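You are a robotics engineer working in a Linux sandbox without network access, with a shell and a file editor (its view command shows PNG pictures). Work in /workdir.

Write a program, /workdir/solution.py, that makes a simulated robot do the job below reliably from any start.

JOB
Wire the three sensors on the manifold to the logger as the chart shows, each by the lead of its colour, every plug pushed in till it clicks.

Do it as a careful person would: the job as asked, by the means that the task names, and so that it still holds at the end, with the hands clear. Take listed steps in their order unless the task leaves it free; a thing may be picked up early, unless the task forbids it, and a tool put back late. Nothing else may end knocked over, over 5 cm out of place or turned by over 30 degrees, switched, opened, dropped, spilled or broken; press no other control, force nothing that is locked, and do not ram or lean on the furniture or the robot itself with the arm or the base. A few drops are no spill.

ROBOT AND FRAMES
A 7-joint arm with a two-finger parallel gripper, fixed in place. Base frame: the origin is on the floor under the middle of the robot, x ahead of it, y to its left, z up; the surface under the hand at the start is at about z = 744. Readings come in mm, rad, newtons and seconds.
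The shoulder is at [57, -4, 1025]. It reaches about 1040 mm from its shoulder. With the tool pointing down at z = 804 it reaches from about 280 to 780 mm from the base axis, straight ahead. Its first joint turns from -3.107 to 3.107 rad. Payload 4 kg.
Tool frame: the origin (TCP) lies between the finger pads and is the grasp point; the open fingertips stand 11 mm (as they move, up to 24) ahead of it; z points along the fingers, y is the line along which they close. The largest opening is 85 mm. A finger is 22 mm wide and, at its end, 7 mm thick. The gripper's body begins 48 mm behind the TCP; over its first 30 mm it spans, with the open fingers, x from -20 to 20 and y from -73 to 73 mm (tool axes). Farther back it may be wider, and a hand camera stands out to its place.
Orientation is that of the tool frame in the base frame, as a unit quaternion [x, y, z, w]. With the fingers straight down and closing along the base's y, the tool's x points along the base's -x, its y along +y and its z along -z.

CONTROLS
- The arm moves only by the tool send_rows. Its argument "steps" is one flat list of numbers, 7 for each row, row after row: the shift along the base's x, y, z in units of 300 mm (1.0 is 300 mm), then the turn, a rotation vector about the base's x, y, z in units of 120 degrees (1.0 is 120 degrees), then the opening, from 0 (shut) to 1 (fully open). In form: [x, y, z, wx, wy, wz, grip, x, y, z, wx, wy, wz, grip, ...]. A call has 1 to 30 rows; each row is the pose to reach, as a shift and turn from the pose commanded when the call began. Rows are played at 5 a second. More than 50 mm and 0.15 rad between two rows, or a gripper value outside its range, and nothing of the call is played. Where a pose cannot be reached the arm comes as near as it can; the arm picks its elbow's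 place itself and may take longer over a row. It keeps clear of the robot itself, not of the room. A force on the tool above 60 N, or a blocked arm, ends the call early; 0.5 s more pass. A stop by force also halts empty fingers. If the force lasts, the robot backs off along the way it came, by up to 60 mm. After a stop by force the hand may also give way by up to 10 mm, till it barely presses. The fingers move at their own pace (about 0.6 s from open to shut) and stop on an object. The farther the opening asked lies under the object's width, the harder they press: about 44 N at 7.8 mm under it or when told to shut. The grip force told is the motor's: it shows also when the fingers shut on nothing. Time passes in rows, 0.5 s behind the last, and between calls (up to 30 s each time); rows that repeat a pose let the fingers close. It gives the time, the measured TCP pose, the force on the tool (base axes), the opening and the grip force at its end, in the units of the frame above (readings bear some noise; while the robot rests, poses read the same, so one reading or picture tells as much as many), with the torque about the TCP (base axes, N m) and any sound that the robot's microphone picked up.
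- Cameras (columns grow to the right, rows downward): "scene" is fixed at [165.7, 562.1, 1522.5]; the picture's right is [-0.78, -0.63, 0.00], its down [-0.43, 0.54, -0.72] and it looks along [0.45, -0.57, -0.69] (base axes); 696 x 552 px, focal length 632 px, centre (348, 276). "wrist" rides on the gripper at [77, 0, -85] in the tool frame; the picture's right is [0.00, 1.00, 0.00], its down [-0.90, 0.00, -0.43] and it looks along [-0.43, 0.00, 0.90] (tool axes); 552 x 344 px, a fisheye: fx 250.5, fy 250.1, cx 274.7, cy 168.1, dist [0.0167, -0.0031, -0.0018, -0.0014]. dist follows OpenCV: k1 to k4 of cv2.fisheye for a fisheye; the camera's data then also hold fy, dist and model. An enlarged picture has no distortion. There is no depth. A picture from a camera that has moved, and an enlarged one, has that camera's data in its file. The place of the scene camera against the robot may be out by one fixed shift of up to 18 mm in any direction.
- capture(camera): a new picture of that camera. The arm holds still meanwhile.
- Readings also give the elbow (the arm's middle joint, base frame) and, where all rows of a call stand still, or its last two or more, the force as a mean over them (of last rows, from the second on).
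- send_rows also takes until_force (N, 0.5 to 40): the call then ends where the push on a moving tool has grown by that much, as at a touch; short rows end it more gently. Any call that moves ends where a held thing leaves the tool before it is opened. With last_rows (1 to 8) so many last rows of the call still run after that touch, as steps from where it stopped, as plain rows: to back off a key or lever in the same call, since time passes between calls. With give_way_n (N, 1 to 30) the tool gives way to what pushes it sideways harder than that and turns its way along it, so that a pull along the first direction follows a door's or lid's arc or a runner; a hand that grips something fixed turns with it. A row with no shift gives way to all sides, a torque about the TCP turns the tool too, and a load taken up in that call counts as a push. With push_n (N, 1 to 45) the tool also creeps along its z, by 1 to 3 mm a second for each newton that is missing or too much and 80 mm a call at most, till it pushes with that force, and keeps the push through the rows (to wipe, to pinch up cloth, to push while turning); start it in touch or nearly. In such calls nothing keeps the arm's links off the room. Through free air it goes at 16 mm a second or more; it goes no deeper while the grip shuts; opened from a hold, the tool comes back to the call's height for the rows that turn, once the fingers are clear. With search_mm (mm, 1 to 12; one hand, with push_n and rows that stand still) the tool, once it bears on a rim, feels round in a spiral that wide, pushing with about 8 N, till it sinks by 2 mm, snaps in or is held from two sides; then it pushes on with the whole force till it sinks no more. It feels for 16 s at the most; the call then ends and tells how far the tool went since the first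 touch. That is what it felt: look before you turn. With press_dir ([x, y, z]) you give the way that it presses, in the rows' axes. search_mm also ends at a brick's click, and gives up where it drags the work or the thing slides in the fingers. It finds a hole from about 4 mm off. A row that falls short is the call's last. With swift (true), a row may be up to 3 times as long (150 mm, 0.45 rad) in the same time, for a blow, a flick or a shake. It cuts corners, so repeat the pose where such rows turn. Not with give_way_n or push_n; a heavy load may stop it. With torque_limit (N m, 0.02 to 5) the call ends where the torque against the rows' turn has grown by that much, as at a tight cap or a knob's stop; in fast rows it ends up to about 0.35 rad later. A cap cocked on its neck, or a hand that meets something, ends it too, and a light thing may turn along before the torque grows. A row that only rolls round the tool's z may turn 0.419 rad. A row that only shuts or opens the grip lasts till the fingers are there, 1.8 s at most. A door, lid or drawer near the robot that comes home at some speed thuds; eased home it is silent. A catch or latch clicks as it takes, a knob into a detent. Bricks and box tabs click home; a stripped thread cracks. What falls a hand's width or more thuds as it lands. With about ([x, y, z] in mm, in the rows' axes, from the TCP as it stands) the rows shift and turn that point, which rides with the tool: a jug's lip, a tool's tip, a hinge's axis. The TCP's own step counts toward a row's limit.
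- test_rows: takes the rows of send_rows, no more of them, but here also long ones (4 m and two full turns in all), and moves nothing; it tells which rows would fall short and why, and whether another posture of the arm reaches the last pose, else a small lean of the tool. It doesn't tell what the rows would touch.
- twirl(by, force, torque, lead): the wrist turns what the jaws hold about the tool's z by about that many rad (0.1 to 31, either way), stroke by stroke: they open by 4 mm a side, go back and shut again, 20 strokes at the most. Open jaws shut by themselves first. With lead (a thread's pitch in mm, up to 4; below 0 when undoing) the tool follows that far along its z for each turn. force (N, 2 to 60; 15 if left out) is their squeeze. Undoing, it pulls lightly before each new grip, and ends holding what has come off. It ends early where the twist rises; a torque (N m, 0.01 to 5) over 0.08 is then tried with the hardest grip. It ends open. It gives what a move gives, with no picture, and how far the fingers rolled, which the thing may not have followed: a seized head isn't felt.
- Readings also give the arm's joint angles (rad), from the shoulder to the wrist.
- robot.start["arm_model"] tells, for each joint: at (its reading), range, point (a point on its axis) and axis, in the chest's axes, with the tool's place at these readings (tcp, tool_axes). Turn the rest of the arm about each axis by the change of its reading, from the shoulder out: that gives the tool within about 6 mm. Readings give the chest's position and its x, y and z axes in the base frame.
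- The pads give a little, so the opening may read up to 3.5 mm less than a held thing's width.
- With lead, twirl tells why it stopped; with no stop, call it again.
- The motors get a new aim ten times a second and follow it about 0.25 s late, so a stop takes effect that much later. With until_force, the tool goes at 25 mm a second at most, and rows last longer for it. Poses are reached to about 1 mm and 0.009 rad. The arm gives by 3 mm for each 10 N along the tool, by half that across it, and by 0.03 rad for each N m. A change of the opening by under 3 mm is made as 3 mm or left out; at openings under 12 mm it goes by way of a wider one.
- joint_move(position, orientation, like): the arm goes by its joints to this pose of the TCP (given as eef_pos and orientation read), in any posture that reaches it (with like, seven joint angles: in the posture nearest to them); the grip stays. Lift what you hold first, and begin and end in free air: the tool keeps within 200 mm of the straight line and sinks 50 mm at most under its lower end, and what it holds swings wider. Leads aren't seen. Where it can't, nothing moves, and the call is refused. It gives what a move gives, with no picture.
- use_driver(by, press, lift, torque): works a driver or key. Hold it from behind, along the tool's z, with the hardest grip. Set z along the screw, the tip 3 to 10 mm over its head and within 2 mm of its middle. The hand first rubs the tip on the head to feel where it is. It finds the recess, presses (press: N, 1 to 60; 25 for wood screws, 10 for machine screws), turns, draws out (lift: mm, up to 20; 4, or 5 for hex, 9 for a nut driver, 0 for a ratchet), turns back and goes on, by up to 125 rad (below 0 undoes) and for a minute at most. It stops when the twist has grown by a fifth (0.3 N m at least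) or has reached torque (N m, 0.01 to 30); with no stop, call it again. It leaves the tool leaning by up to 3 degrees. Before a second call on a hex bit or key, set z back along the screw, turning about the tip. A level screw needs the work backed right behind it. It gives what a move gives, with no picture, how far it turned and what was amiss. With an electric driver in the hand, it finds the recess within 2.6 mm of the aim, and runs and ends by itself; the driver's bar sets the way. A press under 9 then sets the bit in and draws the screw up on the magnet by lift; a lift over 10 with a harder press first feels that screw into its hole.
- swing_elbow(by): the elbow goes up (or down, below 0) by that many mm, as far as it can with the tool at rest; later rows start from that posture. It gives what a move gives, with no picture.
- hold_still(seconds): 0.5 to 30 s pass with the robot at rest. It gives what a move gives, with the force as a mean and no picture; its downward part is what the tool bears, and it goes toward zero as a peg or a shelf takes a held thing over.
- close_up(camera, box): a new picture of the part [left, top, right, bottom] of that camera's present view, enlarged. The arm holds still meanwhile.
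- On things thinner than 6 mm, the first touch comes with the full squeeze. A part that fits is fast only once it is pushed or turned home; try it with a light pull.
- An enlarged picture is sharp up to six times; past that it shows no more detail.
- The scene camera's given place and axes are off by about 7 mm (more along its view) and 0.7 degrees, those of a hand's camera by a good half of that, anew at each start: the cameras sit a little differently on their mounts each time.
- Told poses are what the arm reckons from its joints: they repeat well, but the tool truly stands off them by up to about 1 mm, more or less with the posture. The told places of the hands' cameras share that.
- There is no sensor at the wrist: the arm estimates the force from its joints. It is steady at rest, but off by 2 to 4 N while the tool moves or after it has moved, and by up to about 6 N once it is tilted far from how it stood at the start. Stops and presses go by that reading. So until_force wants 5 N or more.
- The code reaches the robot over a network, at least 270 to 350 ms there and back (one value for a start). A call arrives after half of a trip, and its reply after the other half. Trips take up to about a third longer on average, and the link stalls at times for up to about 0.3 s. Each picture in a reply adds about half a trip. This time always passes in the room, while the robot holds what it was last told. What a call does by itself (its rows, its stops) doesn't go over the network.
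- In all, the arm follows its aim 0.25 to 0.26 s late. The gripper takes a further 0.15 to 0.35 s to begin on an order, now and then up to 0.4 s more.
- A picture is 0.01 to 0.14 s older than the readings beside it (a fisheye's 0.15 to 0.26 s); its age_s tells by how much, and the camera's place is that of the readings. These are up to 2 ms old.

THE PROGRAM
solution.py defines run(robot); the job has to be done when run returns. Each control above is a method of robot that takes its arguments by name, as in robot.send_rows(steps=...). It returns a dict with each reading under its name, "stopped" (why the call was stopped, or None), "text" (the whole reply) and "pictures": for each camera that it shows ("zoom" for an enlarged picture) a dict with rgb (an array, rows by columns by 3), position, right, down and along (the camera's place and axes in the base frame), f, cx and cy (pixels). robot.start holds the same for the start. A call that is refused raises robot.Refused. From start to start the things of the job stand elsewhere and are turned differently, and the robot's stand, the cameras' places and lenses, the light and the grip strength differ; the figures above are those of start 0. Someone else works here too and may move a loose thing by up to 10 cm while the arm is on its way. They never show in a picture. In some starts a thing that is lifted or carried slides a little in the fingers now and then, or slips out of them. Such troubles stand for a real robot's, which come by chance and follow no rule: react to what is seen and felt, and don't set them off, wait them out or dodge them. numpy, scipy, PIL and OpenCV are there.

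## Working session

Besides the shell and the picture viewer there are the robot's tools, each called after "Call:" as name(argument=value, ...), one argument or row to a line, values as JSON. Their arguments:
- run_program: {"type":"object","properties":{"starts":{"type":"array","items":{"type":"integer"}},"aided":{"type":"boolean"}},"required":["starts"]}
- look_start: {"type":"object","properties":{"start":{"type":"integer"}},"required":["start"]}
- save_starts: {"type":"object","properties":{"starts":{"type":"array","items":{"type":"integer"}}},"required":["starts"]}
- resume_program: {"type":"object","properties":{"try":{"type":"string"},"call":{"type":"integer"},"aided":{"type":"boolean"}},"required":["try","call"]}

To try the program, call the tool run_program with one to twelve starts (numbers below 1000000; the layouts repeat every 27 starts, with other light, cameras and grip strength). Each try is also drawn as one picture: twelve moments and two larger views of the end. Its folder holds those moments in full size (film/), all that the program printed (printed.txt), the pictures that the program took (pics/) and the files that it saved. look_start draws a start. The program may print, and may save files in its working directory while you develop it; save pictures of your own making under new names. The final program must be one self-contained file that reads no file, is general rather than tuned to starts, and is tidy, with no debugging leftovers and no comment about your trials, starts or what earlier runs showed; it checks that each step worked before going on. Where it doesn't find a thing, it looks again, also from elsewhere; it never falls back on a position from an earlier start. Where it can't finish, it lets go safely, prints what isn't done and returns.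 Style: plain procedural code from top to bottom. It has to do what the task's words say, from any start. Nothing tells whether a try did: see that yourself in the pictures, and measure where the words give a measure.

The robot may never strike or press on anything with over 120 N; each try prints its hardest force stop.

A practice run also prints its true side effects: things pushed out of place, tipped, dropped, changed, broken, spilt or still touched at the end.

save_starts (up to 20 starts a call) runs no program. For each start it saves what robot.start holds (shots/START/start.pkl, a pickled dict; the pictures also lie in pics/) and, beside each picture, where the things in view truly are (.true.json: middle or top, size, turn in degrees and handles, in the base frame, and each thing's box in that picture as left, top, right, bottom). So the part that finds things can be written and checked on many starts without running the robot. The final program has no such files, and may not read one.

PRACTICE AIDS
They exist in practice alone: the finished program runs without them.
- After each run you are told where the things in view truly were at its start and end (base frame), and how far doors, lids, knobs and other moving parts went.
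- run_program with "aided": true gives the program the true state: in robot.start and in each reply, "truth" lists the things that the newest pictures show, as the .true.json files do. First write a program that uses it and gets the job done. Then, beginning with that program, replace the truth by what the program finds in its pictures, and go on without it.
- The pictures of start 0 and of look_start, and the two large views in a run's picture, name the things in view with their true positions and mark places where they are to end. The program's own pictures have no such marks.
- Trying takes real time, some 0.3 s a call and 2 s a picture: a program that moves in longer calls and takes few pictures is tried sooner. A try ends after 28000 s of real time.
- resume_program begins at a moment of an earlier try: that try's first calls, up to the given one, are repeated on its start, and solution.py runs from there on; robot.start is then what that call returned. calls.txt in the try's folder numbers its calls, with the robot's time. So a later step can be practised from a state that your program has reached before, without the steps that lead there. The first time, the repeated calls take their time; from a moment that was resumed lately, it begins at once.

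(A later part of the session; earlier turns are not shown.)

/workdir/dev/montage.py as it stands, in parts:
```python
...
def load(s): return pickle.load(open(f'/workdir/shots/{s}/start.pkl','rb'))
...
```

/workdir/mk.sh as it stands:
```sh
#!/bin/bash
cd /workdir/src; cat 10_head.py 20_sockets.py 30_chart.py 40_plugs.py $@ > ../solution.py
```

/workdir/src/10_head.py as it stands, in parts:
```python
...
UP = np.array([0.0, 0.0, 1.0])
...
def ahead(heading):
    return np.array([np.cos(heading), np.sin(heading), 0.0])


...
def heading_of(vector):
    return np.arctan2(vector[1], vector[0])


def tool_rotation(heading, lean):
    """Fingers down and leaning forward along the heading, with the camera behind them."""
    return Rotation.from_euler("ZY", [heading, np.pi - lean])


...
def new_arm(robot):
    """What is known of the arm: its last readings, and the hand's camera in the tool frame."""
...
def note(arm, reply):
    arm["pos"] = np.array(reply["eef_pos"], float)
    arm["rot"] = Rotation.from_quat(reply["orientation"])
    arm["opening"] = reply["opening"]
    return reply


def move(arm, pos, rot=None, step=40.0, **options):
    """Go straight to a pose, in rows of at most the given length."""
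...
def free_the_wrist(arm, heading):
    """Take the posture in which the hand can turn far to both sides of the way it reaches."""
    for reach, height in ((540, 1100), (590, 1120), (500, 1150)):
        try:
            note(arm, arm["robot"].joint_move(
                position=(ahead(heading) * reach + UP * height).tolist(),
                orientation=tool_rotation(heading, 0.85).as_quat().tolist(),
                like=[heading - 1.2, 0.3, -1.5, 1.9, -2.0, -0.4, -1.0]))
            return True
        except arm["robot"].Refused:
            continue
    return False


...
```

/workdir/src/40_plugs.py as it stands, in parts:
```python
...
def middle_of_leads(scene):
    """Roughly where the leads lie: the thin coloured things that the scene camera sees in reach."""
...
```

```bash
cd /workdir && cat src/30_chart.py src/40_plugs.py src/90_look.py src/99_log.py
```

```text
# ---------------------------------------------------------------- chart and labels

def glyphs(ink):
    """The characters in an upright patch of ink, from left to right, each scaled to a square."""
    count, labels, stats, _ = cv2.connectedComponentsWithStats(ink.astype(np.uint8))
    height, width = ink.shape
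    inner = [k for k in range(1, count) if stats[k, 0] > 0 and stats[k, 1] > 0
             and stats[k, 0] + stats[k, 2] < width and stats[k, 1] + stats[k, 3] < height]
    tallest = max((stats[k, 3] for k in inner), default=0)
    found = []
    for k in sorted(inner, key=lambda k: stats[k, 0]):
        x, y, w, h = stats[k, :4]
        if h > 0.7 * tallest and h > 0.25 * height:
            square = cv2.resize((labels[y:y + h, x:x + w] == k).astype(np.float32), (24, 24),
                                interpolation=cv2.INTER_AREA)
            square = cv2.GaussianBlur(square, (0, 0), 0.8).ravel()
            found.append(unit(square - square.mean() + 1e-6))
    return found


def read_label(socket):
    """The last character of a socket's label: dark under a sensor's, light over the logger's."""
    for view in socket["views"]:
        if socket["kind"] == "flat":
            patch = face_patch(view, socket["at"] - UP * 24, socket["heading"], 16, 11, 0.2)
            paper = cv2.morphologyEx(patch, cv2.MORPH_CLOSE, np.ones((31, 31), np.uint8))
            characters, wanted = glyphs(patch < 0.6 * paper), 2
        else:
            patch = face_patch(view, socket["at"] + UP * 23, socket["heading"], 15, 13, 0.2)
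            paper = cv2.morphologyEx(patch, cv2.MORPH_CLOSE, np.ones((61, 61), np.uint8))
            characters, wanted = glyphs(patch > 0.6 * paper), 1
        if len(characters) == wanted:
            return characters[-1]
    return None


def read_chart(picture):
    """For each colour, the characters on the dark plates at the two ends of its line."""
    upright = {**picture, "rgb": np.ascontiguousarray(picture["rgb"][::-1, ::-1])}
    if picture["down"][2] < 0:
        upright = picture
    image = grey(upright)
    paper = cv2.morphologyEx(image, cv2.MORPH_CLOSE, np.ones((71, 71), np.uint8))
    chart = {}
    for colour, mask in colour_masks(upright).items():
        count, labels, stats, _ = cv2.connectedComponentsWithStats(mask)
        for k in np.flatnonzero(stats[1:, 2] > 70) + 1:
            points = np.argwhere(labels == k)[:, ::-1].astype(float)
            middle = points.mean(0)
            _, spread, (way, _) = np.linalg.svd(points - middle, full_matrices=False)
            way = way * np.sign(way[0])
            length = spread[0] * np.sqrt(12 / len(points))
            if spread[1] > 0.1 * spread[0] or way[0] < 0.8:
                continue
            ends = {}
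            for side in (-1, 1):
                grid = plane_grid(middle + side * way * 0.7 * length, way, np.array([-way[1], way[0]]),
                                  0.25 * length, 0.17 * length, length / 400)
                characters = glyphs(sample(image, grid, 255) > 0.6 * sample(paper, grid, 255))
                if len(characters) in (1, 2):
                    ends["flat" if len(characters) == 2 else "round"] = characters[-1]
            if len(ends) == 2:
                chart[colour] = ends
    return chart


def match_labels(chart, sockets):
    """The socket of each plug, by matching the chart's characters with the sockets' labels."""
    wiring = {}
    for kind in PLUGS:
        row = [socket for socket in sockets if socket["kind"] == kind]
        labels = [read_label(socket) for socket in row]
        if sum(label is None for label in labels) > 1:
            return None
        scores = sorted((np.mean([chart[colour][kind] @ labels[k] for colour, k in zip(COLOURS, order)
                                  if labels[k] is not None]), order) for order in permutations(range(3)))
        if scores[-1][0] < 0.6 or scores[-1][0] - scores[-2][0] < 0.05:
            return None
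        wiring.update({(colour, kind): row[k] for colour, k in zip(COLOURS, scores[-1][1])})
    return wiring


def find_wiring(arm, sockets, heading):
    """Read the chart that stands behind the sockets, from one viewpoint after another."""
    places = np.array([socket["at"] for socket in sockets])
    middle = (places[0] + places[-1]) / 2 + ahead(heading) * 200 + UP * 200
    chart = {}
    for aside, raised, turn in ((0, 0, 0), (0, 60, 0), (120, 30, 0), (-120, 30, 0), (0, 0, 0.3), (0, 0, -0.3)):
        target = middle + left(heading) * aside + UP * raised
        aim_camera(arm, target, heading + turn, 0.95, 500, tilt=0.22)
        chart.update(read_chart(zoom(arm, target, 270)))
        wiring = match_labels(chart, sockets) if len(chart) == len(COLOURS) else None
        if wiring:
            return wiring
    return None


# ---------------------------------------------------------------- plugs

def part_points(sections):
    angles = np.radians(np.arange(7.5, 360, 15))
    cos, sin = np.cos(angles), np.sin(angles)
    return np.concatenate([np.c_[np.full(len(angles), x), np.sign(cos) * (w - r) + r * cos,
                                 np.sign(sin) * (h - r) + r * sin] for x, w, h, r in sections])


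def on_plug(plug, points):
    """Where points of the plug's model lie in the base frame."""
    return plug["at"] + np.asarray(points, float) @ plug["rot"].as_matrix().T * plug["size"]


def plug_heading(plug):
    return heading_of(plug["rot"].apply([1, 0, 0]))


def outline(picture, plug):
    """Points of the model that lie on its outline in a picture, with their outward normals."""
    hulls, points, normals, owners = [], [], [], []
    for number, sections in enumerate(PLUGS[plug["kind"]]["parts"]):
        corners = part_points(sections)
        pixels = project(picture, on_plug(plug, corners)).astype(np.float32)
        order = cv2.convexHull(pixels, clockwise=False, returnPoints=False).ravel()
        hulls.append(pixels[order])
        order = np.r_[order, order[0]]
        sides = np.diff(pixels[order], axis=0)
        walked = np.r_[0, np.cumsum(np.linalg.norm(sides, axis=1))]
        stops = np.arange(0, walked[-1], max(1.5, 0.6 * pixels_per_mm(picture, plug["at"])))
        side = sides[np.searchsorted(walked, stops, "right") - 1]
        points.append(np.stack([np.interp(stops, walked, corners[order, k]) for k in range(3)], 1))
        normals.append(np.c_[side[:, 1], -side[:, 0]] / np.linalg.norm(side, axis=1, keepdims=True))
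        owners += [number] * len(stops)
    points, normals = np.concatenate(points), np.concatenate(normals)
    pixels = project(picture, on_plug(plug, points))
    margin = 0.3 * pixels_per_mm(picture, plug["at"])
    free = [all(number == owner or cv2.pointPolygonTest(hull, pixel.tolist(), True) < -margin
                for number, hull in enumerate(hulls)) for pixel, owner in zip(pixels, owners)]
    return points[free], normals[free]


def nearest_edges(image, pixels, normals, reach, scale):
    """How far along each normal the lead's colour falls off most steeply, and how steeply."""
    offsets = np.arange(-reach * scale - 1, reach * scale + 1.1, 0.5)
    profiles = sample(image, pixels[:, None] + offsets[None, :, None] * normals[:, None], np.nan)
    fall = np.nan_to_num(profiles[:, :-2] - profiles[:, 2:])
    best = np.clip(fall.argmax(1), 1, fall.shape[1] - 2)
    before, peak, after = (fall[np.arange(len(best)), best + k] for k in (-1, 0, 1))
    between = np.clip(0.5 * (after - before) / np.maximum(2 * peak - before - after, 1e-6), -1, 1)
    return (offsets[best + 1] + 0.5 * between) / scale, peak


def shifted(plug, change):
    """The plug moved along and turned about its own axes, and changed in size."""
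    return {**plug, "at": plug["at"] + plug["rot"].apply(change[:3]),
            "rot": plug["rot"] * Rotation.from_rotvec(change[3:6]), "size": plug["size"] + change[6]}


def fit_plug(pictures, guess, leeway, reaches=(5, 3, 2, 1.2, 0.8, 0.8)):
    """Fit the model's outline to the plug's edges. Leeway tells how far the guess may be off:
    along x, y and z, about them, and in size. "fit" is the least share of edges that agree."""
    mix = np.array(COLOURS[guess["colour"]]["mix"], np.float32)
    images = [cv2.GaussianBlur(p["rgb"].astype(np.float32) @ mix, (0, 0), 1.2) for p in pictures]
    change, leeway = np.zeros(7), np.asarray(leeway, float)
    for reach in reaches:
        plug = shifted(guess, change)
        matrix, misses, shares = [np.diag(1 / leeway)], [-change / leeway], []
        for picture, image in zip(pictures, images):
            points, normals = outline(picture, plug)
            scale = pixels_per_mm(picture, plug["at"])
            pixels = project(picture, on_plug(plug, points))
            miss, strength = nearest_edges(image, pixels, normals, max(reach, 2.5 / scale), scale)
            sharp = strength > max(0.2 * np.percentile(strength, 80), 2.0)
            moved = [project(picture, on_plug(shifted(guess, change + 1e-3 * e), points)) for e in np.eye(7)]
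            slopes = np.stack([((m - pixels) * normals).sum(1) / (1e-3 * scale) for m in moved], 1)
            weight = sharp / np.sqrt(1 + (miss / (0.3 * reach)) ** 2) / 0.6
            matrix.append(slopes * weight[:, None])
            misses.append(miss * weight)
            shares.append(np.mean(sharp & (np.abs(miss) < 0.4 + 1 / scale)))
        change = change + np.linalg.lstsq(np.concatenate(matrix), np.concatenate(misses), rcond=None)[0]
    return {**shifted(guess, change), "fit": min(shares)}


def silhouette(picture, plug, parts):
    mask = np.zeros(picture["rgb"].shape[:2], np.uint8)
    for sections in parts:
        pixels = np.clip(project(picture, on_plug(plug, part_points(sections))), -2000, 2000)
        cv2.fillConvexPoly(mask, cv2.convexHull((pixels * 8).astype(np.int32)), 1, shift=3)
    return mask


def lying_plug(picture, mask, colour, place, bench):
    """The kind and pose of a plug on the bench that best cover a thick spot of a colour mask."""
    stub = [(-36.0, 1.5, 1.5, 1.5), (-26.0, 2.0, 2.0, 2.0)]
    u, v = project(picture, place)
    near = cv2.circle(np.zeros_like(mask), (int(u), int(v)), int(32 * pixels_per_mm(picture, place)), 1, -1) & mask
    best, most = None, 0.0
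    for kind, shape in PLUGS.items():
        level = UP * (bench + shape["height"] / 2)
        middle = onto_plane(picture, (u, v), level)
        for heading in np.radians(np.arange(0, 360, 15)):
            for along in (0, -4):
                plug = {"colour": colour, "kind": kind, "size": 1.03, "at": middle + ahead(heading) * along,
                        "rot": Rotation.from_euler("z", heading)}
                drawn = silhouette(picture, plug, shape["parts"] + [stub])
                overlap = np.count_nonzero(drawn & mask) / np.count_nonzero(drawn | near)
                if overlap > most:
                    best, most = plug, overlap
    if most < 0.5:
        return None
    plug = fit_plug([picture], best, (6, 6, 1.5, 0.02, 0.04, 0.3, 0.03))
    return plug if plug["fit"] > 0.55 else None


def plugs_in(picture, bench, colours=COLOURS):
    """All plugs that lie on the bench in a picture."""
    height, width = picture["rgb"].shape[:2]
    masks = colour_masks(picture)
    coloured = np.any(list(masks.values()), 0).astype(np.uint8)
    middle = onto_plane(picture, (width / 2, height / 2), UP * (bench + 10))
    grid = plane_grid(middle, ahead(0), left(0), 320, 320, 1.0)
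    pixels = project(picture, grid)
    found = []
    for colour in colours:
        above = sample(masks[colour], pixels)
        bridged = cv2.morphologyEx(above, cv2.MORPH_CLOSE, np.ones((9, 9), np.uint8))
        above |= bridged & cv2.dilate(sample(coloured, pixels), np.ones((3, 3), np.uint8))
        thickness = cv2.distanceTransform(above, cv2.DIST_L2, 5)
        count, labels, stats, _ = cv2.connectedComponentsWithStats((thickness > 5.5).astype(np.uint8))
        for k in range(1, count):
            if 12 < stats[k, 4] < 1500 and stats[k, 2:4].max() < 60:
                place = np.average(grid[labels == k], 0, thickness[labels == k] - 5)
                plug = lying_plug(picture, masks[colour], colour, place, bench)
                if plug:
                    found.append({**plug, "picture": picture})
    return found


def survey(arm, middle, heading, bench):
    """Look down on the bench round a place, and return the best sight of each plug."""
    middle = np.array([middle[0], middle[1], bench])
    aim_camera(arm, middle, heading, 0.1, 470, tilt=0.17)
    plugs = {}
    for aside in (0, 245, -245):
        for plug in plugs_in(zoom(arm, middle + left(heading) * aside, 185), bench):
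            name = (plug["colour"], plug["kind"])
            if name not in plugs or plug["fit"] > plugs[name]["fit"]:
                plugs[name] = plug
    return plugs


def middle_of_leads(scene):
    """Roughly where the leads lie: the thin coloured things that the scene camera sees in reach."""
    headings, reaches = [], []
    for mask in colour_masks(scene).values():
        count, labels = cv2.connectedComponents(mask)
        thickness = cv2.distanceTransform(mask, cv2.DIST_L2, 3)
        places = []
        for k in range(1, count):
            pixels = np.argwhere(labels == k)[:, ::-1]
            if len(pixels) < 40 or (camera_rays(scene, pixels) @ camera_axes(scene)[2]).max() > -0.05:
                continue
            points = onto_plane(scene, pixels, UP * (BENCH_GUESS + 10))
            radius = thickness[labels == k].max() / pixels_per_mm(scene, points.mean(0))
            if radius < 22 and 250 < np.median(np.hypot(points[:, 0], points[:, 1])) < 760:
                places.extend(points)
        if places:
            places = np.array(places)
            headings.append(np.percentile(np.arctan2(places[:, 1], places[:, 0]), [4, 96]).mean())
            reaches.append(np.median(np.hypot(places[:, 0], places[:, 1])))
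    if not headings:
        return None
    return ahead(np.median(headings)) * np.clip(np.median(reaches), 480, 600) + UP * BENCH_GUESS


def run(robot):
    import pickle, time
    arm = new_arm(robot)
    middle = middle_of_leads(robot.start["pictures"]["scene"])
    heading = heading_of(middle)
    print("middle", middle.round(), free_the_wrist(arm, heading))
    t=time.process_time()
    plugs = survey(arm, middle, heading, BENCH_GUESS)
    print('cpu',time.process_time()-t)
    for n,p in plugs.items(): print(n, p['at'].round(1), round(np.degrees(plug_heading(p))-90), round(p['size'],3), round(p['fit'],2))
    groups = {kind: np.mean([p["at"] for p in plugs.values() if p["kind"] == kind], 0) for kind in PLUGS}
    heading = heading_of(groups["flat"] - groups["round"]) - np.pi / 2
    rough = {}
    for kind in ('round','flat'):
        place = groups[kind] + ahead(heading) * 120; place[2] = BENCH_GUESS + SOCKET_HEIGHT
        rough[kind] = search_row(arm, kind, place, heading)
        print(kind, None if rough[kind] is None else ((rough[kind][1]-place)@np.array([ahead(heading),left(heading)]).T).round(), np.degrees(row_heading(rough[kind])-heading).round())
    sockets = measure_sockets(arm, rough)
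    for s in sockets: print(s['kind'], s['at'].round(1), np.degrees(s['heading']).round(1), len(s['views']))
    heading = sockets[0]['heading']
    pickle.dump({'sockets':[{k:v for k,v in s.items() if k!='views'} for s in sockets],'mount':arm['mount_error']},open('cal.pkl','wb'))
    wiring = find_wiring(arm, sockets, heading)
    print({k:[s is v for s in sockets].index(True) for k,v in wiring.items()})


_run = run
def run(robot):
    log = open("log.txt", "w")
    class Logged:
        Refused = robot.Refused
        start = robot.start
        def __getattr__(self, name):
            def call(**kw):
                o = getattr(robot, name)(**kw)
                if "eef_pos" in o:
                    extra = [l for l in o["text"].split("\n") if not l.startswith(("time_s", "eef_pos", "orient", "force:", "moment", "opening", "finger_force", "joint", "elbow", "chest", "mean f"))]
                    print(name, o["time_s"], {k: v for k, v in kw.items() if k in ("until_force", "push_n", "search_mm")}, o["eef_pos"], "F", o["force"], "op", o["opening"], "q", np.round(o["joint angles"], 1).tolist(), extra, file=log, flush=True)
                return o
            return call
    _run(Logged())
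```

View /workdir/start0/pics/000_scene.png

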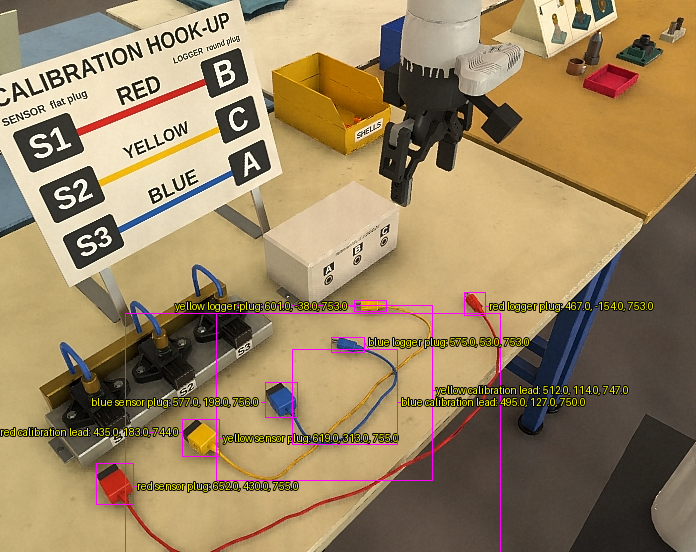

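```bash
cd /workdir && cat dev/kin.py dev/io_.py dev/mont.py dev/montage.py; cat runs/010_start3/log.txt | cut -c1-260; ls runs; ls dev
```

```text
import numpy as np, pickle
from base import *
from scipy.optimize import least_squares
def fk(m,q):
    R=np.eye(3); t=np.zeros(3); pts=[]
    for a,p,ax,qi in zip(m['at'],m['point'],m['axis'],q):
        p=np.array(p); Ri=Rot.from_rotvec(unit(ax)*(qi-a)).as_matrix(); pts.append(R@p+t)
        t=t+R@(p-Ri@p); R=R@Ri
    return R@np.array(m['tcp'])+t, R@np.array(m['tool_axes']).T, np.array(pts)
if __name__=='__main__':
    for s in range(0,27):
        d=pickle.load(open(f'/workdir/shots/{s}/start.pkl','rb')); print(s,np.round(d['joint angles'],2),np.round(d['elbow']),d['chest position'])
    m=d['arm_model']; p,R,pts=fk(m,np.zeros(7)); print(p.round(),R.round(2),pts.round())
    for q0 in ([0,0.5,0,1.5,0,1.1,1.57],[0,0.5,0,1.5,0,1.1,-1.57]):
        p,R,pts=fk(m,q0); print(p.round(),R.round(2).tolist())
import json, glob, os, cv2, numpy as np
def loadpic(f):
    p=json.load(open(f[:-4]+'.json')); p={k:(np.array(v) if isinstance(v,list) else v) for k,v in p.items()}
    p['rgb']=cv2.imread(f)[...,::-1].copy(); p['file']=os.path.basename(f); return p
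def loadrun(d,kind=''):
    return [loadpic(f) for f in sorted(glob.glob(f'{d}/pics/*{kind}*.png'))]
import sys, cv2, numpy as np
def mont(ims,out,cols=3,size=None):
    if size: ims=[cv2.resize(i,None,fx=size/max(i.shape[:2]),fy=size/max(i.shape[:2]),interpolation=cv2.INTER_AREA if size<max(i.shape[:2]) else cv2.INTER_CUBIC) for i in ims]
    h=max(i.shape[0] for i in ims); w=max(i.shape[1] for i in ims)
    rows=(len(ims)+cols-1)//cols
    m=np.zeros((rows*h,cols*w,3),np.uint8)
    for k,i in enumerate(ims):
        if i.ndim==2: i=np.dstack([i]*3)
        m[k//cols*h:k//cols*h+i.shape[0],k%cols*w:k%cols*w+i.shape[1]]=i
    cv2.imwrite(out,m)
if __name__=='__main__':
    mont([cv2.imread(f) for f in sys.argv[3:]],sys.argv[1],int(sys.argv[2]))
import pickle, numpy as np, cv2, sys
def load(s): return pickle.load(open(f'/workdir/shots/{s}/start.pkl','rb'))
if __name__=='__main__':
  for k in range(5):
    ims=[load(s)['pictures']['scene']['rgb'] for s in range(k*6,min(27,k*6+6))]
    while len(ims)<6: ims.append(np.zeros_like(ims[0]))
    ims=[cv2.putText(np.ascontiguousarray(i),str(k*6+j),(10,540),0,1,(255,0,255),2) for j,i in enumerate(ims)]
    m=np.vstack([np.hstack(ims[:3]),np.hstack(ims[3:])])
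    cv2.imwrite(f'/workdir/dev/m{k}.png',m[...,::-1])
joint_move 11.8 {} [245.5, 480.7, 1100.2] F [-1.2, -0.5, -1.1] op 85.1 q [-0.0, 0.2, -1.5, 2.0, -2.1, -0.5, -1.1] []
send_rows 14.3 {} [211.4, 413.8, 1120.6] F [-1.0, -0.1, 0.2] op 85.1 q [0.4, 0.5, -1.4, 1.3, -2.6, -1.6, -0.6] []
send_rows 18.5 {} [415.2, 352.5, 974.5] F [-2.7, -0.3, 0.0] op 85.1 q [-0.2, 0.5, -1.3, 2.1, -2.0, -0.5, -0.9] []
send_rows 23.0 {} [125.1, 571.9, 974.5] F [-2.4, -0.7, -0.2] op 85.1 q [1.1, 0.6, -1.0, 1.7, -1.9, -1.0, -1.6] []
send_rows 27.7 {} [423.3, 348.8, 907.2] F [-2.1, -0.6, 0.0] op 85.1 q [-0.0, 0.6, -0.9, 2.2, -1.0, -0.3, -1.9] []
send_rows 31.8 {} [460.2, 365.4, 922.6] F [-1.1, -1.0, 0.1] op 85.1 q [0.7, 0.5, 0.2, 1.8, -0.6, 0.7, -1.9] []
send_rows 36.0 {} [430.5, 390.2, 923.1] F [-2.1, -1.5, -1.0] op 85.1 q [1.6, 0.6, 0.9, 1.9, -0.6, 0.5, -3.0] []
send_rows 43.6 {} [300.9, 470.2, 915.8] F [-2.0, -0.5, -0.4] op 85.1 q [1.9, 1.7, 2.4, 2.0, -1.8, 1.9, -2.6] ["out of reach, approached as far as the arm can: row 5 (row 5: the arm would meet the robot's body; short by 38.0 mm and 0.052 rad)"]
send_rows 46.6 {} [246.2, 521.1, 919.0] F [-1.4, 0.2, 1.0] op 85.1 q [1.9, 1.7, 2.4, 1.9, -1.9, 2.1, -2.5] ["out of reach, approached as far as the arm can: row 3 (row 3: the arm would meet the robot's body; short by 11.0 mm and 0.052 rad)"]
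send_rows 49.1 {} [246.2, 521.8, 919.0] F [-1.4, -0.3, 0.9] op 85.1 q [1.9, 1.7, 2.4, 1.9, -1.9, 2.0, -2.5] ["out of reach, approached as far as the arm can: row 1 (row 1: the arm would meet the robot's body; short by 26.0 mm and 0.105 rad)"]
send_rows 51.6 {} [244.5, 523.6, 918.9] F [-1.1, -0.1, 0.9] op 85.1 q [1.9, 1.7, 2.4, 1.9, -1.9, 2.0, -2.5] ["out of reach, approached as far as the arm can: row 1 (row 1: the arm would meet the robot's body; short by 36.0 mm and 0.07 rad)"]
send_rows 54.5 {} [244.7, 516.1, 934.1] F [-1.9, -0.9, -0.2] op 85.1 q [1.9, 1.7, 2.4, 1.9, -1.9, 2.1, -2.4] ["out of reach, approached as far as the arm can: row 1 (row 1: the arm would meet the robot's body; short by 21.0 mm and 0.035 rad)"]
send_rows 56.0 {} [245.6, 513.8, 940.6] F [-1.9, -0.9, -0.1] op 85.1 q [1.9, 1.7, 2.4, 1.9, -1.8, 2.1, -2.4] ["out of reach, approached as far as the arm can: row 1 (row 1: the arm would meet the robot's body; short by 31.0 mm and 0.035 rad)"]
send_rows 57.5 {} [245.3, 514.0, 940.5] F [-1.9, -0.8, -0.2] op 85.1 q [1.9, 1.7, 2.4, 1.9, -1.8, 2.1, -2.4] ["out of reach, approached as far as the arm can: row 1 (row 1: the arm would meet the robot's body; short by 37.0 mm and 0.052 rad)"]
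send_rows 60.9 {} [351.8, 315.9, 1219.7] F [-2.4, -1.0, -1.4] op 85.1 q [1.8, 0.9, 2.7, 2.0, -1.5, 2.0, -1.8] []
003_start0
004_start0
005_start0
006_start0
007_start0
008_start19
008_start2
008_start6
009_start0
009_start14
009_start25
009_start3
010_start3
base.py
det.py
io_.py
kin.py
m0.png
m1.png
m2.png
m3.png
m4.png
mont.py
montage.py
t1.py
t2.py
t3.py
t4.py
t5.py
t6.py
```

```bash
cd /workdir && python -c "
import pickle
s=pickle.load(open('shots/3/start.pkl','rb'))
print(s.keys())
import json
print(s['arm_model'])
print(s['text'])
"; nproc; free -g
```

```text
dict_keys(['stopped', 'text', 'time_s', 'eef_pos', 'orientation', 'force', 'moment', 'opening', 'finger_force', 'joint angles', 'elbow', 'chest position', 'chest axes', 'pictures', 'arm_model'])
{'at': [0.93777, 0.27088, -0.00698, 1.47341, 0.00157, 1.39836, 2.19597], 'range': [[-3.05433, 3.05433], [-2.19911, 2.19911], [-3.05433, 3.05433], [0.03491, 2.53073], [-3.05433, 3.05433], [-2.04204, 2.04204], [-3.05433, 3.05433]], 'point': [[60.0, 0.0, -128.4], [64.3, -3.2, 0.0], [102.8, 38.4, 202.7], [130.9, 87.5, 405.4], [246.0, 257.7, 369.5], [307.0, 342.3, 351.2], [306.7, 342.3, 183.7]], 'axis': [[0.0, 0.0, 1.0], [-0.8063, 0.5915, 0.0], [-0.1583, -0.2157, -0.9635], [-0.8102, 0.5862, 0.0018], [-0.5771, -0.7982, 0.1726], [-0.8103, 0.586, 0.0004], [0.0009, 0.0006, 1.0]], 'slides': [False, False, False, False, False, False, False], 'tcp': [306.6, 342.2, 41.7], 'tool_axes': [[-1.0, 0.0009, 0.0009], [0.0009, 1.0, -0.0006], [-0.0009, -0.0006, -1.0]]}
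time_s: 0.0
eef_pos: [306.7, 342.3, 1066.3]
orientation: [0.001, 1.0, 0.0, -0.001]
force: [0.0, 0.0, 0.0]
moment: [0.0, 0.0, 0.0]
opening: 85.1
finger_force: 0.0
joint angles: [0.937, 0.271, -0.007, 1.473, 0.002, 1.398, 2.196]
elbow: [131.0, 88.0, 1430.0]
chest position: [0.0, 0.1, 1024.6]
chest axes: [[1.0, 0.0, 0.0], [0.0, 1.0, 0.0], [0.0, 0.0, 1.0]]
2
               total        used        free      shared  buff/cache   available
Mem:               3           0           3           0           0           3
Swap:              0           0           0
```

```bash
cd /workdir && for r in 005_start0 006_start0 007_start0; do echo == $r; cut -c1-210 runs/$r/printed.txt | tail -42; done
```

```text
== 005_start0
[608. -79. 934.] [607.6, -79.1, 933.5] None
[ 614. -107.  893.] [614.0, -106.7, 893.9] None
[618. -53. 893.] [618.0, -53.0, 893.9] None
[602. -79. 867.] [601.5, -79.0, 867.6] None
[669. -84. 862.] [669.5, -84.1, 862.7] None
[648. 280. 934.] [647.8, 279.7, 934.5] None
[654. 252. 893.] [654.1, 251.7, 893.6] None
[658. 306. 893.] [658.2, 305.4, 893.3] None
[642. 280. 867.] [642.0, 280.3, 867.2] None
[709. 275. 862.] [709.7, 274.4, 861.7] None
== 006_start0
lift 9.8 [612.4, 312.9, 813.2] F [0.9, -0.1, -0.3] M [-0.02, 0.08, 0.05] 30.0 44.3 None [] []
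  T [619.0, 313.0, 795.0] -89.0 90 [784.0, 807.0]
pre 11.7 [628.3, 278.5, 803.3] F [1.2, 2.5, -1.0] M [-0.38, 0.17, 0.0] 30.0 43.8 None [] []
  T [635.0, 278.0, 786.0] -94.0 90 [775.0, 797.0]
near 13.9 [659.4, 275.7, 803.6] F [0.9, 1.2, 1.2] M [-0.18, 0.01, 0.02] 30.0 43.7 None [] []
  T [666.0, 275.0, 786.0] -94.0 90 [775.0, 798.0]
face at [663.2 275.9 803.7]
touch 16.3 [665.7, 275.8, 802.3] F [1.2, 2.2, -4.0] M [-0.16, 0.09, 0.03] 30.0 44.3 stopped in row 5: the force on the tool changed by as much as was asked; the commanded pose now lies on the row's line, as far
  T [672.0, 275.0, 785.0] -94.0 90 [774.0, 796.0]
push12 18.9 [670.7, 275.7, 802.6] F [-11.1, -1.6, -0.1] M [-0.17, -0.14, -0.03] 30.0 43.7 None ['mean force: [-9.39, -0.93, -0.49]'] ['mean force']
  T [677.0, 274.0, 785.0] -94.0 89 [774.0, 797.0]
push25 21.4 [675.5, 275.6, 802.7] F [-25.0, -4.3, 3.9] M [-0.15, -0.01, -0.22] 30.0 44.0 None ['mean force: [-21.04, -3.54, 2.77]', 'heard: snap'] ['mean force', 'heard']
  T [682.0, 274.0, 785.0] -95.0 89 [773.0, 797.0]
push40 23.9 [676.1, 275.5, 802.0] F [-39.7, -7.2, 6.9] M [-0.13, 0.27, -0.3] 30.0 44.1 None ['mean force: [-38.15, -6.94, 6.85]'] ['mean force']
  T [682.0, 274.0, 785.0] -95.0 90 [773.0, 796.0]
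open 27.1 [676.3, 275.4, 802.3] F [-0.1, 0.8, -0.2] M [-0.07, -0.09, 0.08] 44.8 0.1 None ['mean force: [-0.44, 0.43, -0.43]'] ['mean force']
  T [682.0, 274.0, 785.0] -95.0 90 [774.0, 796.0]
up 29.7 [687.3, 273.5, 883.6] F [0.8, 0.5, 0.4] M [-0.01, -0.03, -0.01] 44.8 0.2 None [] []
  T [682.0, 274.0, 785.0] -95.0 90 [774.0, 796.0]
down 34.6 [592.8, 49.4, 772.6] F [0.5, 0.3, 2.3] M [-0.07, 0.22, 0.04] 41.6 0.0 None [] []
  T [574.0, 53.0, 753.0] -70.0 89 [744.0, 763.0]
shut 37.3 [592.8, 49.3, 772.9] F [0.5, 0.4, 2.5] M [-0.1, 0.23, 0.03] 18.0 43.9 None ['mean force: [0.6, 0.4, 2.4]'] ['mean force']
  T [575.0, 44.0, 753.0] -77.0 90 [743.0, 763.0]
lift 39.4 [593.2, 49.5, 813.3] F [1.8, 1.5, 0.2] M [-0.2, 0.15, -0.06] 18.0 43.7 None [] []
  T [575.0, 44.0, 794.0] -77.0 90 [784.0, 803.0]
pre 41.8 [630.1, -14.6, 805.1] F [1.1, -0.5, 0.3] M [0.05, 0.2, 0.09] 18.0 43.9 None [] []
  T [612.0, -12.0, 785.0] -101.0 90 [776.0, 795.0]
near 43.9 [656.9, -16.8, 805.2] F [-6.5, 1.1, 3.5] M [-0.18, 0.19, -0.01] 18.0 43.4 None [] []
  T [639.0, -14.0, 786.0] -101.0 89 [776.0, 796.0]
face at [643.  -14.8 803.3]
touch 45.9 [656.8, -16.6, 805.1] F [0.1, 1.0, 0.7] M [-0.05, 0.19, 0.03] 18.0 44.0 stopped in row 3: the force on the tool changed by as much as was asked; the commanded pose now lies on the row's line, as far 
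  T [639.0, -14.0, 785.0] -101.0 89 [776.0, 795.0]
push12 48.4 [657.0, -16.7, 805.3] F [-12.6, 1.7, 6.0] M [-0.25, 0.28, -0.03] 18.0 43.5 None ['mean force: [-11.5, 1.85, 5.19]'] ['mean force']
  T [639.0, -14.0, 786.0] -101.0 89 [776.0, 796.0]
push25 50.9 [657.4, -16.7, 805.5] F [-25.2, 2.5, 9.5] M [-0.28, 0.46, -0.02] 18.0 42.9 None ['mean force: [-23.66, 2.29, 8.98]'] ['mean force']
  T [639.0, -14.0, 786.0] -101.0 88 [776.0, 797.0]
push40 53.4 [658.0, -16.6, 805.6] F [-36.7, 6.7, 13.7] M [-0.15, 0.72, -0.14] 18.0 43.6 None ['mean force: [-35.15, 4.95, 13.09]'] ['mean force']
  T [639.0, -14.0, 787.0] -101.0 86 [776.0, 798.0]
open 56.2 [658.2, -18.4, 803.6] F [-35.9, 4.5, 11.0] M [-0.17, 0.57, -0.04] 30.8 2.1 None ['mean force: [-36.07, 4.96, 11.59]'] ['mean force']
  T [643.0, -16.0, 753.0] -96.0 90 [744.0, 762.0]
up 58.5 [658.4, -15.4, 838.2] F [1.4, 0.5, 1.1] M [-0.11, 0.2, -0.01] 32.0 0.2 stopped in row 4: the held thing left the tool; the commanded pose is now the measured one ['stopped in row 4: the held thing left 
  T [643.0, -16.0, 753.0] -96.0 90 [744.0, 762.0]
== 007_start0
try 0 2 -> -0.1 0.3 1.5 [0.8, 1.2, 0.6] True
try 0 -1 -> 1.4 0.9 -0.5 [-5.6, 2.0, 0.9] False
try 0 -2 -> 0.1 0.3 -2.3 [0.1, 0.1, 0.3] True
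try 0 -3 -> -0.0 -0.0 -2.8 [0.1, -1.0, 1.4] True
try 3 2 -> -0.1 3.0 1.5 [0.3, 0.5, -0.5] True
  T [646.0, -12.0, 787.0] -94.0 91
search 72.4 [655.1, -13.8, 804.2] F [-0.8, 0.9, 1.5] 17.6 stopped in row 6: it sank and bears again, or is held from two sides; the commanded pose is now the measured one  ['the tool went since the first touch:
  T [655.0, -15.0, 786.0] -95.0 87
push 75.3 [658.6, -13.9, 802.6] F [-32.3, 2.8, 9.3] 17.6  snap []
  T [657.0, -15.0, 785.0] -95.0 90
relax 77.9 [658.9, -14.0, 802.5] F [-3.6, 1.2, 0.6] 17.6   []
open 79.9 [659.0, -14.0, 802.7] F [2.0, 1.3, 1.3] 32.0   []
[649.  -14.  882.7]
up 81.9 [651.4, -14.6, 884.0] F [1.9, 1.5, 0.5] 32.0   []
  T [657.0, -15.0, 785.0] -95.0 90
down 87.5 [612.9, 313.0, 772.8] F [1.2, 1.5, -0.4] 54.0   []
  T [619.0, 313.0, 755.0] -89.0 90
shut 89.6 [612.9, 313.0, 772.9] F [1.6, 1.8, 0.4] 30.0   []
  T [619.0, 313.0, 756.0] -89.0 90
pre 93.3 [628.4, 278.8, 803.8] F [-0.5, 1.8, 1.9] 30.0   []
  T [635.0, 277.0, 786.0] -95.0 90
face at [663.2 275.9 803.7]
try 0 -1 -> 2.6 0.1 -1.7 [-2.5, 2.1, -0.5] False
try 1 -1 -> 2.1 0.7 -1.3 [-0.7, 0.6, -0.1] True
try 2 -1 -> 2.0 0.8 -1.4 [0.0, -0.1, -0.6] True
try 3 -1 -> -0.0 3.1 -0.5 [2.0, 1.1, 2.2] True
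try 0 1 -> 2.3 -0.1 -1.2 [-1.6, 2.2, -1.0] False
try 0 2 -> 0.0 0.1 1.8 [0.4, 0.2, 0.5] True
try 0 -2 -> 1.6 0.5 -1.3 [-0.1, 0.2, 1.6] True
try 0 -3 -> 1.6 0.6 -1.5 [-0.8, -0.6, 0.1] True
try 0 -4 -> 0.0 -0.3 -4.1 [-1.2, 0.8, 0.2] True
try 3 2 -> -0.0 4.5 1.8 [-5.4, 2.7, 0.7] False
  T [670.0, 279.0, 788.0] -95.0 90
search 153.1 [672.7, 274.8, 803.8] F [0.9, -1.9, 1.4] 30.0 stopped in row 6: it sank and bears again, or is held from two sides; the commanded pose is now the measured one  ['the tool went since the first touch
  T [678.0, 274.0, 786.0] -93.0 87
push 156.0 [678.2, 275.4, 802.3] F [-40.3, -5.4, 10.9] 30.0  snap []
  T [682.0, 274.0, 785.0] -94.0 90
relax 158.6 [677.6, 275.0, 801.9] F [-1.7, 2.0, -1.4] 30.0   []
open 160.4 [677.7, 274.9, 802.1] F [1.1, 0.8, 1.0] 43.6   []
[667.7 274.9 882.1]
up 162.4 [669.1, 274.0, 883.7] F [1.2, 0.6, 0.7] 43.6   []
  T [682.0, 274.0, 784.0] -94.0 91
```

```bash
cd /workdir && python - <<'E'
import re
s=open('src/10_head.py').read()
s=s.replace('''    arm["opening"] = reply["opening"]
    return reply
''','''    arm["opening"] = reply["opening"]
    arm["joints"] = reply["joint angles"]
    arm["elbow"] = reply["elbow"]
    return reply
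''')
s=s.replace("like=[heading - 1.2, 0.3, -1.5, 1.9, -2.0, -0.4, -1.0]","like=[heading - 1.1, 0.85, -1.5, 1.9, -2.0, -0.9, -1.0]")
open('src/10_head.py','w').write(s)
s=open('src/99_log.py').read()
s=s.replace('''np.round(o["joint angles"], 1).tolist(), extra''','''np.round(o["joint angles"], 1).tolist(), "sw %.2f" % (np.sin(o["joint angles"][1]) * np.sin(o["joint angles"][2])), "el %d" % o["elbow"][2], extra''')
open('src/99_log.py','w').write(s)
E
cat > src/91_test.py <<'E'


def run(robot):
    arm = new_arm(robot)
    middle = middle_of_leads(robot.start["pictures"]["scene"])
    heading = heading_of(middle)
    free_the_wrist(arm, heading)
    def go(az, r, z, rel, lean):
        move(arm, ahead(heading+az)*r+UP*z, tool_rotation(heading+az+rel, lean))
    for rep in range(2):
        go(0,470,1120,0,0.1)
        go(-0.4,545,975,0.2,0.62)
        go(0.3,580,975,-0.45,0.62)
        go(-0.4,545,907,0.2,0.7)
        go(-0.4,585,922,0.65,0.45)
        go(-0.4,450,880,1.4,0.35)
        go(0.3,450,880,-1.6,0.35)
        go(0.3,780,900,-1.6,0.35)
        go(0.3,780,900,1.0,0.35)
        go(0.0,400,880,0,0.35)
        print(note(arm, robot.swing_elbow(by=-60))["text"][:200])
E
./mk.sh 91_test.py 99_log.py
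```

```text
(no output)
```

Call:
run_program(
  starts=[3],
)

```text
start 3: the program ran to its end; ended at 85 s after 23 calls; force stops 0; side effects: none; picture: runs/011_start3/film.png
truly, at the start (base frame, mm): red calibration lead middle [180.0, 413.0, 742.0]; red sensor plug middle [-26.0, 666.0, 750.0], turned -3.0 degrees; red logger plug middle [486.0, 363.0, 747.0], turned -35.0 degrees; yellow calibration lead middle [208.0, 372.0, 743.0]; yellow sensor plug middle [171.0, 561.0, 750.0], turned -67.0 degrees; yellow logger plug middle [401.0, 313.0, 748.0], turned -20.0 degrees; blue calibration lead middle [315.0, 397.0, 742.0]; blue sensor plug middle [272.0, 529.0, 750.0], turned -16.0 degrees; blue logger plug middle [412.0, 421.0, 747.0], turned -6.0 degrees
truly, at the end (base frame, mm): red calibration lead middle [180.0, 413.0, 742.0]; red sensor plug middle [-26.0, 666.0, 750.0], turned -3.0 degrees; red logger plug middle [486.0, 363.0, 747.0], turned -35.0 degrees; yellow calibration lead middle [208.0, 372.0, 743.0]; yellow sensor plug middle [171.0, 561.0, 750.0], turned -67.0 degrees; yellow logger plug middle [401.0, 313.0, 748.0], turned -20.0 degrees; blue calibration lead middle [315.0, 397.0, 742.0]; blue sensor plug middle [272.0, 529.0, 750.0], turned -16.0 degrees; blue logger plug middle [412.0, 421.0, 747.0], turned -6.0 degrees
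time_s: 48.5
eef_pos: [182.3, 356.6, 881.0]
orientation: [-0.514, 0.84, 0.093, 0.146]
force: [-1.1, -1.2, -0.5]
moment: [0.32, -0.2, 0.16]
opening: 85.1
finger_force: 0.0
joint angles: [0.346, 0.625, 
time_s: 85.2
eef_pos: [182.1, 356.6, 880.5]
orientation: [-0.514, 0.84, 0.092, 0.149]
force: [-0.6, -0.2, -0.1]
moment: [0.2, -0.1, 0.07]
opening: 85.1
finger_force: 0.1
joint angles: [0.36, 0.604, -1
```

```bash
cd /workdir && cut -c1-250 runs/011_start3/log.txt | sed 's/F \[[^]]*\] op [0-9.]*//'
```

```text
joint_move 11.7 {} [245.2, 481.2, 1099.5]  q [0.0, 0.4, -1.6, 2.0, -1.8, -0.7, -1.3] sw -0.38 el 1416 []
send_rows 14.4 {} [212.9, 418.4, 1120.7]  q [0.4, 0.6, -1.5, 1.3, -2.5, -1.7, -0.7] sw -0.57 el 1372 []
send_rows 16.8 {} [417.7, 350.9, 974.6]  q [-0.3, 0.7, -1.5, 2.1, -1.8, -0.7, -1.0] sw -0.63 el 1352 []
send_rows 19.9 {} [99.6, 571.5, 975.0]  q [1.0, 0.7, -1.1, 1.7, -1.8, -1.2, -1.7] sw -0.60 el 1346 []
send_rows 22.9 {} [417.6, 350.2, 907.1]  q [-0.1, 0.7, -1.2, 2.2, -1.1, -0.5, -1.6] sw -0.58 el 1354 []
send_rows 25.7 {} [447.2, 376.9, 922.2]  q [-0.1, 1.0, -1.4, 1.8, -2.1, -0.9, -0.2] sw -0.81 el 1271 []
send_rows 28.1 {} [345.0, 289.7, 880.1]  q [-0.3, 1.1, -1.6, 1.9, -2.2, -1.1, 0.5] sw -0.91 el 1206 []
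send_rows 33.2 {} [75.8, 443.6, 879.6]  q [1.4, 0.7, -0.5, 1.7, -2.5, -1.2, -2.4] sw -0.31 el 1359 []
send_rows 36.4 {} [121.7, 696.3, 895.1]  q [1.6, 1.3, -0.4, 0.0, -2.4, -1.8, -1.8] sw -0.40 el 1123 ['out of reach, approached as far as the arm can: row 8 (row 8: joint 4 at its end (1 is at the shoulder); short by 36.0 m
send_rows 42.1 {} [132.6, 768.6, 899.6]  q [1.3, 1.3, -1.1, 0.2, -2.4, -1.5, 0.9] sw -0.85 el 1133 []
send_rows 46.0 {} [182.7, 356.1, 881.0]  q [0.8, 0.3, -0.6, 2.3, -2.4, -0.3, -0.9] sw -0.16 el 1429 []
swing_elbow 48.5 {} [182.3, 356.6, 881.0]  q [0.3, 0.6, -1.3, 2.3, -1.9, -0.8, -1.5] sw -0.57 el 1368 []
send_rows 50.9 {} [213.1, 418.1, 1119.9]  q [0.4, 0.6, -1.5, 1.3, -2.4, -1.7, -0.7] sw -0.60 el 1365 []
send_rows 53.6 {} [417.9, 351.1, 974.7]  q [-0.3, 0.7, -1.5, 2.1, -1.7, -0.8, -1.1] sw -0.68 el 1337 []
send_rows 56.8 {} [98.5, 571.3, 974.7]  q [1.0, 0.7, -1.2, 1.7, -1.7, -1.2, -1.7] sw -0.63 el 1337 []
send_rows 59.8 {} [417.3, 349.9, 907.0]  q [-0.1, 0.8, -1.2, 2.2, -1.2, -0.6, -1.6] sw -0.65 el 1335 []
send_rows 62.4 {} [448.1, 377.6, 922.4]  q [-0.1, 1.0, -1.5, 1.8, -2.0, -0.9, -0.2] sw -0.84 el 1255 []
send_rows 64.8 {} [344.7, 289.3, 880.2]  q [-0.3, 1.2, -1.6, 1.9, -2.1, -1.2, 0.5] sw -0.92 el 1192 []
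send_rows 69.8 {} [76.2, 443.3, 879.5]  q [1.4, 0.6, -0.5, 1.7, -2.5, -1.2, -2.4] sw -0.28 el 1362 []
send_rows 72.9 {} [121.6, 695.6, 895.2]  q [1.6, 1.3, -0.4, 0.0, -2.4, -1.8, -1.8] sw -0.36 el 1123 ['out of reach, approached as far as the arm can: row 8 (row 8: joint 4 at its end (1 is at the shoulder); short by 38.0 mm
send_rows 78.6 {} [132.8, 768.5, 899.8]  q [1.3, 1.3, -1.1, 0.2, -2.4, -1.5, 0.9] sw -0.85 el 1135 []
send_rows 82.6 {} [182.2, 356.2, 881.0]  q [0.8, 0.3, -0.5, 2.3, -2.4, -0.3, -0.9] sw -0.14 el 1429 []
swing_elbow 85.2 {} [182.1, 356.6, 880.5]  q [0.4, 0.6, -1.3, 2.3, -1.9, -0.7, -1.5] sw -0.55 el 1374 []
```

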